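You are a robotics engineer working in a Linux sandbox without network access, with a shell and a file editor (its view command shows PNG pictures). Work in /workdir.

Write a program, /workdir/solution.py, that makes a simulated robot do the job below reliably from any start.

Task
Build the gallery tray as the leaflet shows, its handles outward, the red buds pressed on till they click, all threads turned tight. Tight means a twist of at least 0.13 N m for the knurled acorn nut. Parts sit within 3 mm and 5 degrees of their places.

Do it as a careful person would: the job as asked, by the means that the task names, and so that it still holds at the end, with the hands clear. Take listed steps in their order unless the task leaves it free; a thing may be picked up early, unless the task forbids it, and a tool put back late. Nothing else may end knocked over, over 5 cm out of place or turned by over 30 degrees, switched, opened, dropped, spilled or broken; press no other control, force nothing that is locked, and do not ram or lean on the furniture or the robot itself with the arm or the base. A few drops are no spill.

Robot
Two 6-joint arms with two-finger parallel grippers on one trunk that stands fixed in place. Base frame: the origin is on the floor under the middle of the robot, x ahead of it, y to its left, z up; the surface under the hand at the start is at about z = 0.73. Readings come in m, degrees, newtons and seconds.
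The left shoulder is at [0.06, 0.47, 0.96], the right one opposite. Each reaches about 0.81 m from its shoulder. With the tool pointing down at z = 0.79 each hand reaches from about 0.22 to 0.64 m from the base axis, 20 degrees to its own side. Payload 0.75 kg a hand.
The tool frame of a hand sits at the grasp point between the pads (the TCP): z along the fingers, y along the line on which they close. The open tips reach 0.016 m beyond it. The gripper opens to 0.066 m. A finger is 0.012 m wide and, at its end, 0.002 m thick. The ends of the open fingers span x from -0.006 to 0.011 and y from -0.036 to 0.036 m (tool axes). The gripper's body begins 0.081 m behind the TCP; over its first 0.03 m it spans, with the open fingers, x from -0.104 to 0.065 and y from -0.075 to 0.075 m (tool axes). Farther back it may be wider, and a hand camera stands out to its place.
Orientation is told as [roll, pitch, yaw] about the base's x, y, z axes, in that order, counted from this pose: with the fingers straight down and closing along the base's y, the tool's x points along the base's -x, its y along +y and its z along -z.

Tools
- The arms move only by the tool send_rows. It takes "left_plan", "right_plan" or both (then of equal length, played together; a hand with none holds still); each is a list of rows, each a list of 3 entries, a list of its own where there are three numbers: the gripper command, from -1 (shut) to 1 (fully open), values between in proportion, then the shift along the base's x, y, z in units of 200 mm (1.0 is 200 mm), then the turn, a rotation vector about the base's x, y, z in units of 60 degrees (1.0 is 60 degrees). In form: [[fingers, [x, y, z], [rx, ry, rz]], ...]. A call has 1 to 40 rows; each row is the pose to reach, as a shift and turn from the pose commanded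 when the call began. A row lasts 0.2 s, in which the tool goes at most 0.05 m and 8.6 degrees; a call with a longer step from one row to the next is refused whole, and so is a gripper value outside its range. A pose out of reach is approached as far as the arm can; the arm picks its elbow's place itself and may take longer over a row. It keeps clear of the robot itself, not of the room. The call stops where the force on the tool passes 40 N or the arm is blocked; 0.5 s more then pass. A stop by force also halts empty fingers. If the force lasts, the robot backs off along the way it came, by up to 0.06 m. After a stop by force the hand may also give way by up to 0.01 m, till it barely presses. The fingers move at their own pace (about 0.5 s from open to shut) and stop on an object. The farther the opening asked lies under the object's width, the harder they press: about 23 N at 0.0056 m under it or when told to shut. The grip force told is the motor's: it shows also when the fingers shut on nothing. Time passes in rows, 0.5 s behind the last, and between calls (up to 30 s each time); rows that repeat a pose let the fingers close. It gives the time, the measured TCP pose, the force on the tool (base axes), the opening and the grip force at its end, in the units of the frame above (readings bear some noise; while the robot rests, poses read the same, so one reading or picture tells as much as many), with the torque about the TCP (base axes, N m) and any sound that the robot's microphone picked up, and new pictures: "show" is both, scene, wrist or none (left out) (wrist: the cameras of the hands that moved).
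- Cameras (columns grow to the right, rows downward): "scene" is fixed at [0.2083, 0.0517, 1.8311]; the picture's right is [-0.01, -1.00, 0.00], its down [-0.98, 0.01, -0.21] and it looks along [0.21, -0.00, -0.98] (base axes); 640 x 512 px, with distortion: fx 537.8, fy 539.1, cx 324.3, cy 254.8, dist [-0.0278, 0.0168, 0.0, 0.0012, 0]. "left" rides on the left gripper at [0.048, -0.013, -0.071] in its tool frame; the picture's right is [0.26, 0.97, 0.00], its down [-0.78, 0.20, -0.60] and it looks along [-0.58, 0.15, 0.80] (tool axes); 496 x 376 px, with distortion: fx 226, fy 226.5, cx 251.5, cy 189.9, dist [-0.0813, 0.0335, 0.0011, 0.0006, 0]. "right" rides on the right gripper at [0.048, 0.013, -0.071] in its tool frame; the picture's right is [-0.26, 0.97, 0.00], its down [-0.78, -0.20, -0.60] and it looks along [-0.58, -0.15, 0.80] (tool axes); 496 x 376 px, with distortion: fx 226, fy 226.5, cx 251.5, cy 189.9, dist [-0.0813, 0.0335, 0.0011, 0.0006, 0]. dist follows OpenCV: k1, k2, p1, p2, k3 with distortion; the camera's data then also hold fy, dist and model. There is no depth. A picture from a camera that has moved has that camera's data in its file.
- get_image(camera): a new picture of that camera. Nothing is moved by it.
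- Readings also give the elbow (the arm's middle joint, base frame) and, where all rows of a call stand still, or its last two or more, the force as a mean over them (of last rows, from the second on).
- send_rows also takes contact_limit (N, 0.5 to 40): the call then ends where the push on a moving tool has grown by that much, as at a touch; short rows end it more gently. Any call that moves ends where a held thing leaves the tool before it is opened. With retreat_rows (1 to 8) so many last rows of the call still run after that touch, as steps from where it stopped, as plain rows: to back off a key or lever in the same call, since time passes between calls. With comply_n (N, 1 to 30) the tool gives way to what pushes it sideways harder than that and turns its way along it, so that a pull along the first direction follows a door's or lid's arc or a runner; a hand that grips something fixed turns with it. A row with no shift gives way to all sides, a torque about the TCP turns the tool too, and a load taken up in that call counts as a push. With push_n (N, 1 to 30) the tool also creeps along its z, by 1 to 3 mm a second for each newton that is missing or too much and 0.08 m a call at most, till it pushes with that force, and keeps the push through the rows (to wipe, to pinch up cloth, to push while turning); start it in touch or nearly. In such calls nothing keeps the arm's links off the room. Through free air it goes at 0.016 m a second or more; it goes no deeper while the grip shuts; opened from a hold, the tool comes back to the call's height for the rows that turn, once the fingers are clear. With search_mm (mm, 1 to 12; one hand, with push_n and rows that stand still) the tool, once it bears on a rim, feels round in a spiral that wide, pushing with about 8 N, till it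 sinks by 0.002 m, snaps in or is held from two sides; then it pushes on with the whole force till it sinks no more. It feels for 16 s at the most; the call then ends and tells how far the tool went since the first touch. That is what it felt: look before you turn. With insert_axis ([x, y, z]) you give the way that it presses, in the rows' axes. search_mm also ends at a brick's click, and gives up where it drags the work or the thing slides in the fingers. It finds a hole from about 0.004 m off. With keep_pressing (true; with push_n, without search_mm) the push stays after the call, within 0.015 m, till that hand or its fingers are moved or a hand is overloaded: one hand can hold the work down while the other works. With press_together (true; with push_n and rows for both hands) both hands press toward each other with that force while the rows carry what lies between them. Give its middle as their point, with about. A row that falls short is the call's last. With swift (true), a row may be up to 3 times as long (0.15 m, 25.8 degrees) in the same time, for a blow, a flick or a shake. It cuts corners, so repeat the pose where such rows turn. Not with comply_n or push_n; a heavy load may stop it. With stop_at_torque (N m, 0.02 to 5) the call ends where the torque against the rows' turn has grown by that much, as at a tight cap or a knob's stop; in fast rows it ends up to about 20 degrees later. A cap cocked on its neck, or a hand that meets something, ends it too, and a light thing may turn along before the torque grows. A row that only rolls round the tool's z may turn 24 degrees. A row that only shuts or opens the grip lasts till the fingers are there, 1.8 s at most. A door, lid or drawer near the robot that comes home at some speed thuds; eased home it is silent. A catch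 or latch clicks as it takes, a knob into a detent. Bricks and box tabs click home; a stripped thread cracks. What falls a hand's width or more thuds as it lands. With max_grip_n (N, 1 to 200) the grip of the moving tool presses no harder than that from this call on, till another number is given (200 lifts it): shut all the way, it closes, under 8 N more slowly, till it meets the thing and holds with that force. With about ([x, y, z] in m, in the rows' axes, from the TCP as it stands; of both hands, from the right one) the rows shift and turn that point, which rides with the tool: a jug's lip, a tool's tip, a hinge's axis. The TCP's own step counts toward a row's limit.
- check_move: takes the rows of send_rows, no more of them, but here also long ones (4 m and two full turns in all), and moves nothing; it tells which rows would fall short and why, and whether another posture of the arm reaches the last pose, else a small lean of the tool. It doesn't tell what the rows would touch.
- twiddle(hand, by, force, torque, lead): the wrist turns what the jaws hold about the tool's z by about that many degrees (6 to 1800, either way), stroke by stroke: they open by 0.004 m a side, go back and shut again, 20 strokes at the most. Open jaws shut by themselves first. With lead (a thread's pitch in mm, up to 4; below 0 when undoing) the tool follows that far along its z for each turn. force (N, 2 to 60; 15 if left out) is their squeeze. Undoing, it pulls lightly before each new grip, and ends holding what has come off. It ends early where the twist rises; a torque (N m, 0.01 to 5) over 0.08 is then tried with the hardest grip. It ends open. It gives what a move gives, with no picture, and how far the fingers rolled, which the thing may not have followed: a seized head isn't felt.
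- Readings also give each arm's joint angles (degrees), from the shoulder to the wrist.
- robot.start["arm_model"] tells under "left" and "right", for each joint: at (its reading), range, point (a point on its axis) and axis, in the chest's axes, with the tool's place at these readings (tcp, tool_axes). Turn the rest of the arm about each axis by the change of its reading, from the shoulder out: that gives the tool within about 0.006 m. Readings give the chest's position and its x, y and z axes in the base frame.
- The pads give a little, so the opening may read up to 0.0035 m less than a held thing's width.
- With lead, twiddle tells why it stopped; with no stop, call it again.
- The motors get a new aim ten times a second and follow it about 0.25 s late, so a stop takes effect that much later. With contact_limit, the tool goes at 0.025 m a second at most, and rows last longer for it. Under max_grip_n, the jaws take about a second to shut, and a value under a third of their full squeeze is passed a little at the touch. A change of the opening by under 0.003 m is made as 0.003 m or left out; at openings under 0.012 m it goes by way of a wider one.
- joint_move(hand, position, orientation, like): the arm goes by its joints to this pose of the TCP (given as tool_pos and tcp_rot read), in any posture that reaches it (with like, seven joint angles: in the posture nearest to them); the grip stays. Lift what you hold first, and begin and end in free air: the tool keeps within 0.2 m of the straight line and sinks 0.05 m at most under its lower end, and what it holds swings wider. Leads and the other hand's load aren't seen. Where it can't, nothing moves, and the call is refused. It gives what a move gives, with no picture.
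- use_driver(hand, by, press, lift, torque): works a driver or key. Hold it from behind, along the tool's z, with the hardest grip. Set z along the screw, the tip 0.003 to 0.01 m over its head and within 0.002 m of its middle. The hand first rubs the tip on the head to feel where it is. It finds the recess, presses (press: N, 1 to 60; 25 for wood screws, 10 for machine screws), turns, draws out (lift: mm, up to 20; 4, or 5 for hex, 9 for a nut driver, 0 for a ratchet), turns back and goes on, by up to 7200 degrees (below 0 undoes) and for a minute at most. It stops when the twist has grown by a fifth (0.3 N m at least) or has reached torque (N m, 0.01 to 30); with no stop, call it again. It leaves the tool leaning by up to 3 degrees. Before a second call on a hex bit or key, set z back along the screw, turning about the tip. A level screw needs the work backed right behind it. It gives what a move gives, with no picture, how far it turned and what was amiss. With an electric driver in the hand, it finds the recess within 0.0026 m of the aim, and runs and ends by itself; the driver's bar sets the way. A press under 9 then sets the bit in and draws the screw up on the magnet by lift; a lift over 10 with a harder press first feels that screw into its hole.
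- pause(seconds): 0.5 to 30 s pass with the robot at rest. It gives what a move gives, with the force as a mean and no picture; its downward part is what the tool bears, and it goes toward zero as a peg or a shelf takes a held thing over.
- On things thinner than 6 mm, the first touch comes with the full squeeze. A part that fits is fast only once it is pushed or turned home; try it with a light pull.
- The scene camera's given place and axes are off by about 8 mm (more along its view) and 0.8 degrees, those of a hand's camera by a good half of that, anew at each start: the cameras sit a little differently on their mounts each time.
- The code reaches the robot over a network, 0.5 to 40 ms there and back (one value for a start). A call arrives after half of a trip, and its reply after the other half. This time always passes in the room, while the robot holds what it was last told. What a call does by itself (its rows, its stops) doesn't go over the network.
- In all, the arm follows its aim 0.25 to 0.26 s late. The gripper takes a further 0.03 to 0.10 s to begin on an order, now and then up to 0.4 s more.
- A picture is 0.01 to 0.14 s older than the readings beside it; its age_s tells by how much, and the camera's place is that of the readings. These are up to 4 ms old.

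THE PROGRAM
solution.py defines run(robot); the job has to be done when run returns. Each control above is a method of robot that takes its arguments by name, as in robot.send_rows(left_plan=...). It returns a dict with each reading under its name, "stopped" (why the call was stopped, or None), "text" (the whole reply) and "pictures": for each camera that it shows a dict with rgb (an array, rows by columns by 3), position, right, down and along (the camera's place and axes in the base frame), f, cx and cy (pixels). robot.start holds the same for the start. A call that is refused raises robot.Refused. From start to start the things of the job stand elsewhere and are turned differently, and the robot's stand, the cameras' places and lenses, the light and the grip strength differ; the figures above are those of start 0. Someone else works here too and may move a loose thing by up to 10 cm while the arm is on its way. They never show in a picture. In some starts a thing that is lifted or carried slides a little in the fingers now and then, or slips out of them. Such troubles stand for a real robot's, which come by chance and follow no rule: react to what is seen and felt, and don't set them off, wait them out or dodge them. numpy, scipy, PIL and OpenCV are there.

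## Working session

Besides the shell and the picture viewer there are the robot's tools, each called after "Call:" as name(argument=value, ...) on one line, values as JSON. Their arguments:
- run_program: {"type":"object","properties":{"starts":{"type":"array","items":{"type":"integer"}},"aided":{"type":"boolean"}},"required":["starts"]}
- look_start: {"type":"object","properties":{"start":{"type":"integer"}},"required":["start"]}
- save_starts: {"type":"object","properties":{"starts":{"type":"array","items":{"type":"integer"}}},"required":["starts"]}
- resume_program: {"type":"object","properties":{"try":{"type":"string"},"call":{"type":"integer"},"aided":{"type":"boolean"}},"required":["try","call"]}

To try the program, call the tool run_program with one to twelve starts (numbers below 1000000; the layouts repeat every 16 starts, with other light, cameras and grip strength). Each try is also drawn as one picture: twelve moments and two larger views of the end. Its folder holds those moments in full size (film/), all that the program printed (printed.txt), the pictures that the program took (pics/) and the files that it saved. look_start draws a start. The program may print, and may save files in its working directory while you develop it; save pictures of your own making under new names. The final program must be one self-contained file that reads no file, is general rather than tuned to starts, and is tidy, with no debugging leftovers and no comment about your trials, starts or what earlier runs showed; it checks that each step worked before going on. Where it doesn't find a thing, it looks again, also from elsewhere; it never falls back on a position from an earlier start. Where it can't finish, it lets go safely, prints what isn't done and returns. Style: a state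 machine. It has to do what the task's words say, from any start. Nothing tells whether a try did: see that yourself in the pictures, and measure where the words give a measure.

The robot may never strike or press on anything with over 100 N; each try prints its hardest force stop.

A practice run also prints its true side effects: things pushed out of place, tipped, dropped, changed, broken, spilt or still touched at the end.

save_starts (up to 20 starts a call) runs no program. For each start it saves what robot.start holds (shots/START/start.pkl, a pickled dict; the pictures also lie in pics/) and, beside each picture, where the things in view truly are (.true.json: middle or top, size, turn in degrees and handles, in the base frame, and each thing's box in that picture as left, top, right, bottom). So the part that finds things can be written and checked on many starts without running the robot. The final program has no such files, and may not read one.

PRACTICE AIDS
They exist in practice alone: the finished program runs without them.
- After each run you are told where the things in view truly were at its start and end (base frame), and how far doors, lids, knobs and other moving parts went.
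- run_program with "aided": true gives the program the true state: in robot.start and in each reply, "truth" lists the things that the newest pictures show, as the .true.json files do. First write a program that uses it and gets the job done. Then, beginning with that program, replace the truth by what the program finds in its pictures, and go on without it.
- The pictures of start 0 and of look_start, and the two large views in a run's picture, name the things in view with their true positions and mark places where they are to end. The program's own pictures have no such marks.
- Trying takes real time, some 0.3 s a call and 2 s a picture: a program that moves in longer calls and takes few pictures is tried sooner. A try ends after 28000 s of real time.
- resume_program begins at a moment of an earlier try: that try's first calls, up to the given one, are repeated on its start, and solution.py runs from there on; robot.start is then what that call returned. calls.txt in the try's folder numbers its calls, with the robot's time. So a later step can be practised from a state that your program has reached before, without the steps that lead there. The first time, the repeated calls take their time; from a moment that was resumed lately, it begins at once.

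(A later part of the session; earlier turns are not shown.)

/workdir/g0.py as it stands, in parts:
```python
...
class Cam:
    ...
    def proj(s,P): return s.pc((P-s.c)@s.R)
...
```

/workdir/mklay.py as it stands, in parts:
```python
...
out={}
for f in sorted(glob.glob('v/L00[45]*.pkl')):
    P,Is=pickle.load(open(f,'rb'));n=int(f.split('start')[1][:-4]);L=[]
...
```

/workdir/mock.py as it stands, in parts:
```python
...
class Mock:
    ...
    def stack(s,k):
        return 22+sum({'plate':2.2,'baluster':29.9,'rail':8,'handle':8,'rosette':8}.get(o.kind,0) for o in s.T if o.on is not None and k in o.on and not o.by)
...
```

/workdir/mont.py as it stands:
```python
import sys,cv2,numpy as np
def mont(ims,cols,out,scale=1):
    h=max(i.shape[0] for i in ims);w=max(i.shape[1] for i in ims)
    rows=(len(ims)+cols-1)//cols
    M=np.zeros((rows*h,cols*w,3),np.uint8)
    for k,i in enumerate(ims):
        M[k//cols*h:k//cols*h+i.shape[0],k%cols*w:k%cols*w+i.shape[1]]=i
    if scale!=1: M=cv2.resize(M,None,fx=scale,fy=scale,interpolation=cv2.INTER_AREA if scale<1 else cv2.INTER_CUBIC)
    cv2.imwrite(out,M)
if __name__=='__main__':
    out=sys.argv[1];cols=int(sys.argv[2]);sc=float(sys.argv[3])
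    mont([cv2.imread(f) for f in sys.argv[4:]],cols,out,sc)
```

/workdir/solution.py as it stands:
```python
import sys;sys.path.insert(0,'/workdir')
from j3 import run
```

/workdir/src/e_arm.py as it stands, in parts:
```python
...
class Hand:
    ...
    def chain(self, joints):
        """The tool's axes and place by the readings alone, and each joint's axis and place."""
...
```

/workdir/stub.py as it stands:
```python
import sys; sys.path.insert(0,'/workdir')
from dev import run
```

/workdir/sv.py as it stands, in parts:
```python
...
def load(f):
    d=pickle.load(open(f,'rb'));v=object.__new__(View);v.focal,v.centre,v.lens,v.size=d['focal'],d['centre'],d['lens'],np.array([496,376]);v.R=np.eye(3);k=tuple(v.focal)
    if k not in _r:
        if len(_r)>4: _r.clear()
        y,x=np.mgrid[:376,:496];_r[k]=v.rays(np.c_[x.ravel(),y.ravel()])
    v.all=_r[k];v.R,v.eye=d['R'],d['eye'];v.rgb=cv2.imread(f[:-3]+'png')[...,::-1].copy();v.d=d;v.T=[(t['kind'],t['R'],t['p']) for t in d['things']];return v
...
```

```bash
cd /workdir && cp stub.py solution.py && cat > j4.py <<'E'
from j2 import *
h=object.__new__(Hand);h.sign=-1;h.shoulder=np.array([.06,.47,.96])
D=pickle.load(open('v/j.pkl','rb'))
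def tq(q):
    R,p,ax,pl=h.chain(q*DEG);C=[pl[2],pl[4],p]
    return np.array([[np.cross(c-pl[j],-UP)@ax[j] if k>=(0,0,1,1,2,2)[j] else 0 for k,c in enumerate(C)] for j in range(6)])
for j in range(6):
  print('q',j+1)
  for r,L in D.items():
    X=[];Y=[]
    for d in L:
        Q=d['Q'];mv=Q[-1,j]-Q[max(len(Q)-4,0),j]
        if d['ff']>1 or d['z']<.775 or abs(d['q1'][j]-d['q0'][j])<1 or abs(mv)<.25 or np.sign(mv)!=np.sign(d['q1'][j]-d['q0'][j]) or abs(d['q1']-Q[-1]).max()>2.6: continue
        T=tq(d['q1'])[j];s=np.sign(mv);g=T@[.35,.35,.3];X.append([1,g,-s,-s*abs(g)] if j in(1,2) else [1,g,-s] if j in(3,4) else [1,-s]);Y.append(d['q1'][j]-Q[-1,j])
    X,Y=np.array(X),np.array(Y)
    if len(Y)<12: continue
    w=np.ones(len(Y))
    for _ in range(5): b=np.linalg.lstsq(X*w[:,None],Y*w,rcond=None)[0];e=Y-X@b;w=1/np.sqrt(1+(e/.25)**2)
    print('  ',r[-2:],len(Y),b,'res %.2f'%(1.48*np.median(abs(e))),'g',np.percentile(X[:,1],[5,95]))
E
python j4.py; ./trc runs/026_start52 128 285 130 | grep "wiggle\|slip_on ->\|engage ->" | awk '{printf "%s %s %s %s %s %s %s; ", $1,$3,$4,$5,$6,$7,$8}'
```

```text
q 1
   48 55 [ -0.01   0.31] res 0.15 g [ -1.00   1.00]
   50 32 [  0.14   0.44] res 0.18 g [ -1.00   1.00]
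   60 50 [ -0.10   0.36] res 0.15 g [ -1.00   1.00]
q 2
   48 58 [ -0.29   3.72   0.36   0.94] res 0.27 g [  0.15   0.48]
   49 19 [ -0.66   4.72   0.76  -0.11] res 0.25 g [  0.30   0.38]
   50 51 [  0.64   0.32   0.40   0.33] res 0.50 g [  0.15   0.49]
   52 28 [ -1.03   4.43   1.97  -3.04] res 0.47 g [  0.27   0.44]
   54 24 [ -0.33   3.75   0.54   0.43] res 0.20 g [  0.26   0.38]
   60 60 [  0.20   2.36   0.11   1.67] res 0.18 g [  0.15   0.48]
q 3
   48 62 [ -0.14   2.96   0.12   1.21] res 0.27 g [  0.15   0.21]
   49 16 [  0.26   1.74   0.07   1.33] res 0.27 g [  0.15   0.19]
   50 46 [ -1.03   7.08   1.01  -2.65] res 0.65 g [  0.16   0.22]
   52 24 [ -0.84   7.11  -0.55   5.48] res 0.20 g [  0.13   0.19]
   54 14 [ -0.97   8.12  -0.92   7.44] res 0.32 g [  0.14   0.19]
   60 52 [  0.33   1.76  -0.20   4.57] res 0.29 g [  0.15   0.22]
q 4
   48 48 [ -0.01   4.64   0.13] res 0.15 g [ -0.02   0.01]
   49 12 [ -0.15  42.82   0.07] res 0.07 g [ -0.00   0.01]
   50 39 [ -0.02  16.33   0.03] res 0.23 g [ -0.02   0.01]
   60 46 [ -0.00   6.48   0.09] res 0.15 g [ -0.00   0.02]
q 5
   48 49 [ -0.01   1.89   0.03] res 0.25 g [ -0.01   0.03]
   49 20 [ -0.09  12.70   0.17] res 0.16 g [ -0.00   0.01]
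   50 41 [ -0.05 -10.91  -0.11] res 0.33 g [ -0.01   0.02]
   52 28 [ -0.11  -4.84   0.14] res 0.30 g [ -0.00   0.01]
   54 20 [  0.07  -0.39   0.11] res 0.33 g [ -0.00   0.03]
   60 44 [ -0.11   4.97   0.13] res 0.26 g [ -0.02   0.02]
q 6
   48 61 [  0.01   0.35] res 0.19 g [ -1.00   1.00]
   49 14 [ -0.07   0.24] res 0.17 g [ -1.00   1.00]
   50 45 [  0.17   0.24] res 0.49 g [ -1.00   1.00]
   54 12 [ -0.13   0.51] res 0.36 g [ -1.00   1.00]
   60 51 [ -0.14   0.34] res 0.37 g [ -1.00   1.00]
152 slip_on -> True   ; 152 engage -> True   ; 173 slip_on -> True   ; 173 engage -> True   ; 191 slip_on -> True   ; 191 engage -> True   ; 211 wiggle miss [-0.4 -1.9 -0.8] ; 211 slip_on -> True   ; 211 engage -> True   ; 234 wiggle miss [ 0.9 -0.7 6.6]; 234 slip_on -> False   ; 242 wiggle miss [ 0. -0.7 5.5]; 242 slip_on -> False   ; 252 slip_on -> True   ; 252 engage -> True   ; 279 slip_on -> True   ; 279 engage -> True   ; 281 wiggle miss [-1.7 0.6 5.3] ; 
```

```bash
cd /workdir && cat > t13.py <<'E'
from l1 import *
import glob,mont
ims=[]
for f in sorted(glob.glob('v/L00[45]*.pkl')):
    P,Is=pickle.load(open(f,'rb'));X,Y=np.meshgrid(np.arange(1.05,.1,-.004),np.arange(.95,.15,-.004),indexing='ij');W=np.stack([X,Y,X*0+.73],-1);S=[]
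    for c in P:
        if c.name!='left' or c.q[0]<.45 or c.c[2]<.93: continue
        Q=(W-c.c)@c.R;uv=c.proj(W).astype('f4');ok=(Q[...,2]>.6*np.hypot(Q[...,0],Q[...,1]))&(uv[...,0]>0)&(uv[...,0]<495)&(uv[...,1]>0)&(uv[...,1]<375)
        ok&=cv2.remap(c.fm,uv,None,0)==0;im=cv2.remap(c.rgb,uv,None,1).astype('f2');im[~ok]=np.nan;S.append(im)
    im=np.nan_to_num(np.nanmedian(np.array(S,'f4'),0)).astype('u1')[...,::-1].copy()
    for y in(.5,.6,.7): im[::3,int((.95-y)/.004)]=(255,255,0)
    for x in(.7,.8,.9): im[int((1.05-x)/.004),::3]=(255,255,0)
    cv2.putText(im,f[-6:-4],(3,14),0,.5,(0,0,255));ims.append(im)
mont.mont(ims,8,'v/m.png')
E
python t13.py 2>/dev/null
```

```text
(no output)
```

View /workdir/v/m.png

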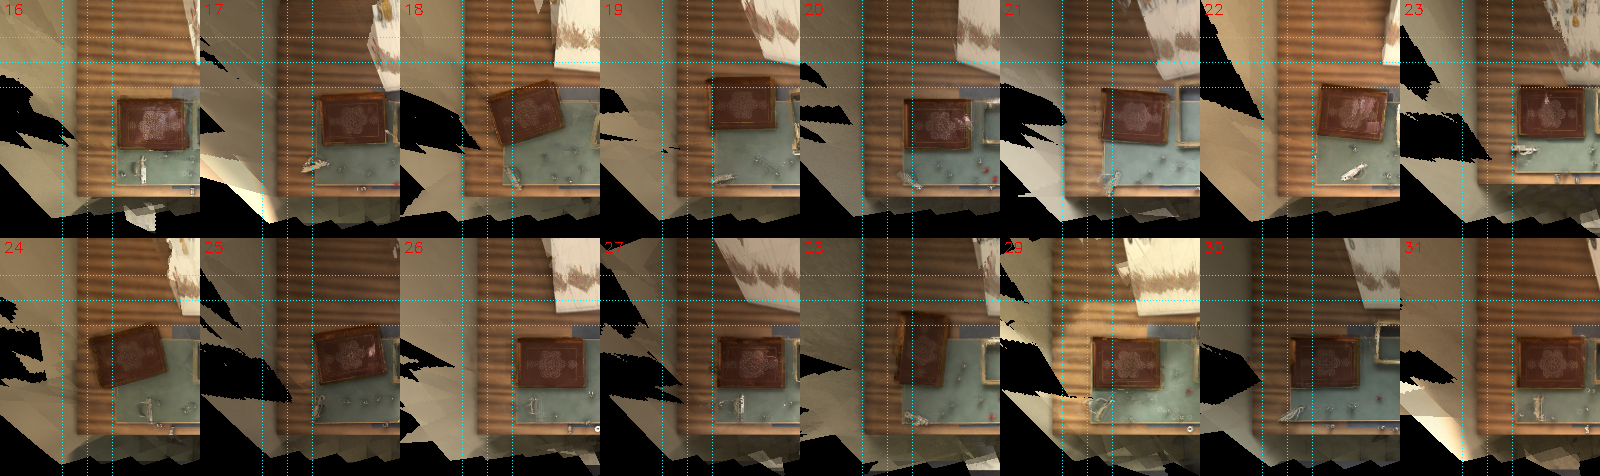

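```bash
cd /workdir && cat > tt <<'E'
#!/bin/bash
./trc runs/$1 $2 $3 ${4:-150} | grep -v " find \|free_h\|let_go\| pick \|go r\| search" | sed 's/  */ /g; s/\[ /[/g; s/ q \[.*//; s/; the commanded.*//'
E
chmod +x tt; ./tt 026_start50 98 118 | grep -v "add\|forget"; echo; ./tt 026_start50 150 169 | grep -v "add"
```

```text
 98 190.1 go l 1 [377.6 271.9 799.1] miss [-0.6 0.6 -4.2] [0.4 0.6 -0.1] op25.7 Fz-4
 98 190.1 ===== make_room
 98 190.1 transfer [[frame@[563 81 735]]]
 98 190.1 grasp [frame@[563 81 735],[left,right]]
 99 194.3 go l 3 [580.8 151.2 838.9] miss [-2.3 4.9 -6.2] [0.8 0.9 0.1] op21.6 Fz1
 100 194.3 look l 100 fing*:0.38/49X plat:0.94/193 fram:0.77/291 | frame[-0.5 0.9 -0.1]t3/3
 101 195.5 go l 1 [580.8 151.2 832.4] miss [3.7 -2.2 3. ] [-1. -0.7 -0.1] op21.6 Fz1
 102 197.5 go l 1 [580.8 151.2 781.8] miss [0.6 -0.1 2.6] [-0.3 -0.4 0.3] op21.6 Fz1
 103 198.4 go l 1 [580.8 151.2 781.8] miss [0.2 0.1 0. ] [0.2 0.1 -0.2] op21.6 Fz0
 104 199.7 go l 1 [580.8 151.2 777.8] miss [-2.2 1.2 -2.7] [0.4 0.6 0. ] T op21.6 Fz2
 105 200.7 fingers [] -> 5.4
 106 203.0 go l 1 [578.8 151.1 825.2] miss [-8.7 5.2 -33.9] [2.2 2.8 -0.5] op6.7 Fz-16
 107 203.0 look l 107 fing*:0.30/34X plat:0.87/90 fram*:0.30/216X/s28 | frame[-5.3 3.2 5.8]t6/7
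 107 203.0 put_down [left]
 108 204.9 !! stopped in row 6 (left hand): the arm was blocked
 108 204.9 SETBACK stopped in row 6 (left hand): the arm was blocked
 109 207.3 go l 1 [560.7 162.6 869.5] miss [-4.6 2.9 -35.8] [2. 3.3 -0.1] op7.3 Fz-14
 109 207.3 put_down [left]
 110 209.6 !! stopped in row 9 (left hand): the force on the tool passed its limit at 40 N (the readings are from after the stop)
 110 209.6 SETBACK stopped in row 9 (left hand): the force on the tool passed its limit at 40 N (the readings are from after the stop); the comma
 110 209.6 lower [left]
 111 211.1 go l 1 [540.1 163.1 827.5] miss [-0.4 1.1 -2.4] [0.1 0.3 -0.1] T op7.3 Fz-4
 112 212.1 fingers [0.0143] -> 14.3
 113 214.0 go l 1 [541.4 167. 896.4] miss [9.8 -6.8 38.3] [-2.6 -3.4 0.1] op14.3 Fz-2
 113 214.0 ===== make_room
 113 214.0 transfer [[frame@[523 99 777]]]
 113 214.0 grasp [frame@[523 99 777],[left,right]]
 114 215.7 go l 1 [542.5 164.2 887.9] miss [-9.7 10.2 -15.4] [0.4 1.4 -0.6] op22.4 Fz-0
 115 215.7 look l 115 plat:0.97/245 fram:0.06/240X | frame?[534. 93. 815.]t18
 115 215.7 SETBACK the frame is not where it was
 116 216.6 fingers [0.0294] -> 29.4
 117 217.9 go l 1 [533.4 174.2 900.4] miss [0.7 -1.6 -2.1] [-0.1 0.4 0.1] op29.4 Fz-3
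 117 217.9 ===== make_room
 118 223.1 go l 3 [514.3 130.7 923.2] miss [0.6 -1.7 0.9] [4.5 0.5 0.9] op65.9 Fz2

 150 267.4 go l 1 [498.4 418.1 757.5] miss [0. -0.5 1.7] [-0.1 0. -0. ] T op13.2 Fz6
 151 268.4 fingers [] -> 2.7
 152 270.7 go l 1 [495.2 416.2 808.7] miss [-5.7 2.1 -7.8] [1. 2.1 0.5] op6.2 Fz-7
 153 270.7 look l 153 plat*:0.48/212X/s126 | plate[3.4 2.8 10.4]t2/8
 153 270.7 post_watcher [[498.3 123.3 799.9]]
 154 274.9 mount [[seat-plate[0 0]],[right]]
 154 274.9 engage []
 155 280.9 go l 3 [403.3 135. 864.6] miss [5.7 1.9 -4.1] [0.1 1.2 -0.6] op6.2 Fz-1
 156 280.9 look l 156 fram:0.00/97X plat*:0.67/209 | frame[0.4 1.3 -0.1]t0/0 plate[1.4 2.3 -0.3]t7/9
 157 280.9 look r 157 fing*:0.10/52X plat:0.83/355 fram:0.19/142X | plate[-0.8 -1.5 0.4]t8/9 frame[0.4 1.3 -0.1]t0/0
 158 283.2 go l 1 [405.3 139. 857.3] miss [-0.6 0.9 -1.7] [0.3 0.9 0.1] op6.7 Fz-5
 159 283.2 forget [frame@[498 123 740]]
 159 283.2 look l 159 fram:0.00/97X plat*:0.52/236 | frame[0.4 1.3 -0.1]t0/0 plate[1. -0.7 1.2]t2/3
 160 283.2 look r 160 fing*:0.09/52X plat:0.84/353 | plate[0.4 0.7 -0. ]t3/3
 160 283.2 SETBACK the frame is not where it was
 161 285.0 go l 1 [405. 141.1 877.9] miss [-0.3 -0.8 -3. ] [0.2 0.2 -0.1] op6.7 Fz-8
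 161 285.0 put_down [left]
 161 285.0 SETBACK there is no place for the plate
 161 285.0 lower [left]
 162 287.9 !! stopped in row 12 (left hand): the force on the tool passed its limit at 41 N (the readings are from after the stop)
 162 287.9 SETBACK stopped in row 12 (left hand): the force on the tool passed its limit at 41 N (the readings are from after the stop); the comm
 163 289.6 go l 1 [411.8 133.4 876.9] miss [-3.2 3.9 -11.8] [1.1 1.3 -0. ] op6.5 Fz-8
 163 289.6 put_down [left]
 163 289.6 SETBACK there is no place for the plate
 163 289.6 lower [left]
 164 292.8 !! stopped in row 13 (left hand): the force on the tool passed its limit at 47 N (the readings are from after the stop)
 164 292.8 SETBACK stopped in row 13 (left hand): the force on the tool passed its limit at 47 N (the readings are from after the stop); the comm
 165 295.1 !! stopped in row 7 (left hand): the held thing left the tool
 165 295.1 SETBACK stopped in row 7 (left hand): the held thing left the tool
 165 295.1 lower [left]
 165 295.1 forget [plate@[521 105 861]]
 166 296.0 fingers [0.007] -> 5.9
 167 297.3 go l 1 [426.3 121. 900.2] miss [-5.3 0.9 -23.6] [-0.8 3.2 -2.1] op5.9 Fz-3
 168 298.1 fingers [0.066] -> 65.9
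 169 299.0 ===== plate
```

```bash
cd /workdir && M=o python sv.py 026_start50 100 107 114 152 154 156 026_start60:72 026_start60:73 026_start60:77 2>&1 | tail -3; ls runs/026_start50/snap | grep pkl | tr -d '.pkl' | sed -n '45,75p' | tr '\n' ' '; ls runs/026_start60/snap | grep pkl | tr -d '.pkl' | sed -n '18,30p' | tr '\n' ' '
```

```text
    d=pickle.load(open(f,'rb'));v=object.__new__(View);v.focal,v.centre,v.lens,v.size=d['focal'],d['centre'],d['lens'],np.array([496,376]);v.R=np.eye(3);k=tuple(v.focal)
                  ~~~~^^^^^^^^
FileNotFoundError: [Errno 2] No such file or directory: 'runs/026_start50/snap/0114.pkl'
0153 0156 0157 0159 0160 0172 0174 0176 0178 0180 0182 0184 0186 0189 0192 0194 0197 0199 0201 0205 0207 0209 0211 0214 0216 0219 0222 0224 0227 0229 0231 0065 0068 0069 0071 0072 0074 0075 0077 0078 0087 0089 0091 0093 
```

```bash
cd /workdir && ./tt 026_start60 63 80 | grep -v "add\|go l"; M=oc python sv.py 026_start50 107 156 026_start60:77 026_start60:78
```

```text
 63 101.5 fingers [] -> 2.7
 65 103.8 look l 65 plat*:0.69/226 | plate[1. -1. -0.9]t6/7
 65 103.8 post_watcher [[539.8 93.6 800.1]]
 66 107.9 mount [[seat-plate[0 0]],[right]]
 66 107.9 engage []
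 68 114.2 look l 68 rail:0.28/9X fram:0.31/100X plat*:0.71/226 | frame[-0.2 -1.5 0.1]t0/0 plate[0.1 -1.7 -1.8]t1/1
 69 114.2 look r 69 fing*:0.47/48X plat:0.83/366/s15 fram:0.57/223 | plate[-0.7 -0.7 -0.1]t1/1 frame[-0.2 -1.5 0.1]t0/0
 71 115.9 look l 71 rail:0.20/27X fram:0.20/129X plat*:0.66/218 | frame[-0.2 -1.5 0.1]t0/0 plate[-0.3 -1. 1. ]t0/0
 72 115.9 look r 72 fing*:0.40/48X plat:0.83/375 fram:0.42/173X | plate[-0.2 -1.1 0.7]t0/0 frame[-0.2 -1.5 0.1]t0/0
 74 117.5 look l 74 fing*:0.34/17X rail:0.08/46X fram:0.23/104X plat*:0.66/210 | frame[-0.2 -1.5 0.1]t0/0 plate[-0.8 -0.4 -0.1]t1/0
 75 117.5 look r 75 fing*:0.42/48X plat:0.82/367 fram:0.34/144X | plate[-1. -0.7 0.1]t0/0 frame[-0.2 -1.5 0.1]t0/0
 77 118.8 forget [frame@[540 94 740]]
 77 118.8 look l 77 fing*:0.41/17X rail:0.17/51X fram:0.03/86X plat*:0.67/205 | frame[-0.2 -1.5 0.1]t0/0 plate[-0.5 -0.3 0.5]t1/0
 78 118.8 look r 78 fing*:0.42/48X plat:0.81/358 | plate[-0.6 -0.5 0.5]t0/0
 78 118.8 slip_on [0]
 78 118.8 SETBACK the frame is not where it was
 79 120.8 put_down [left]
 79 120.8 SETBACK there is no place for the plate
 79 120.8 lower [left]
```

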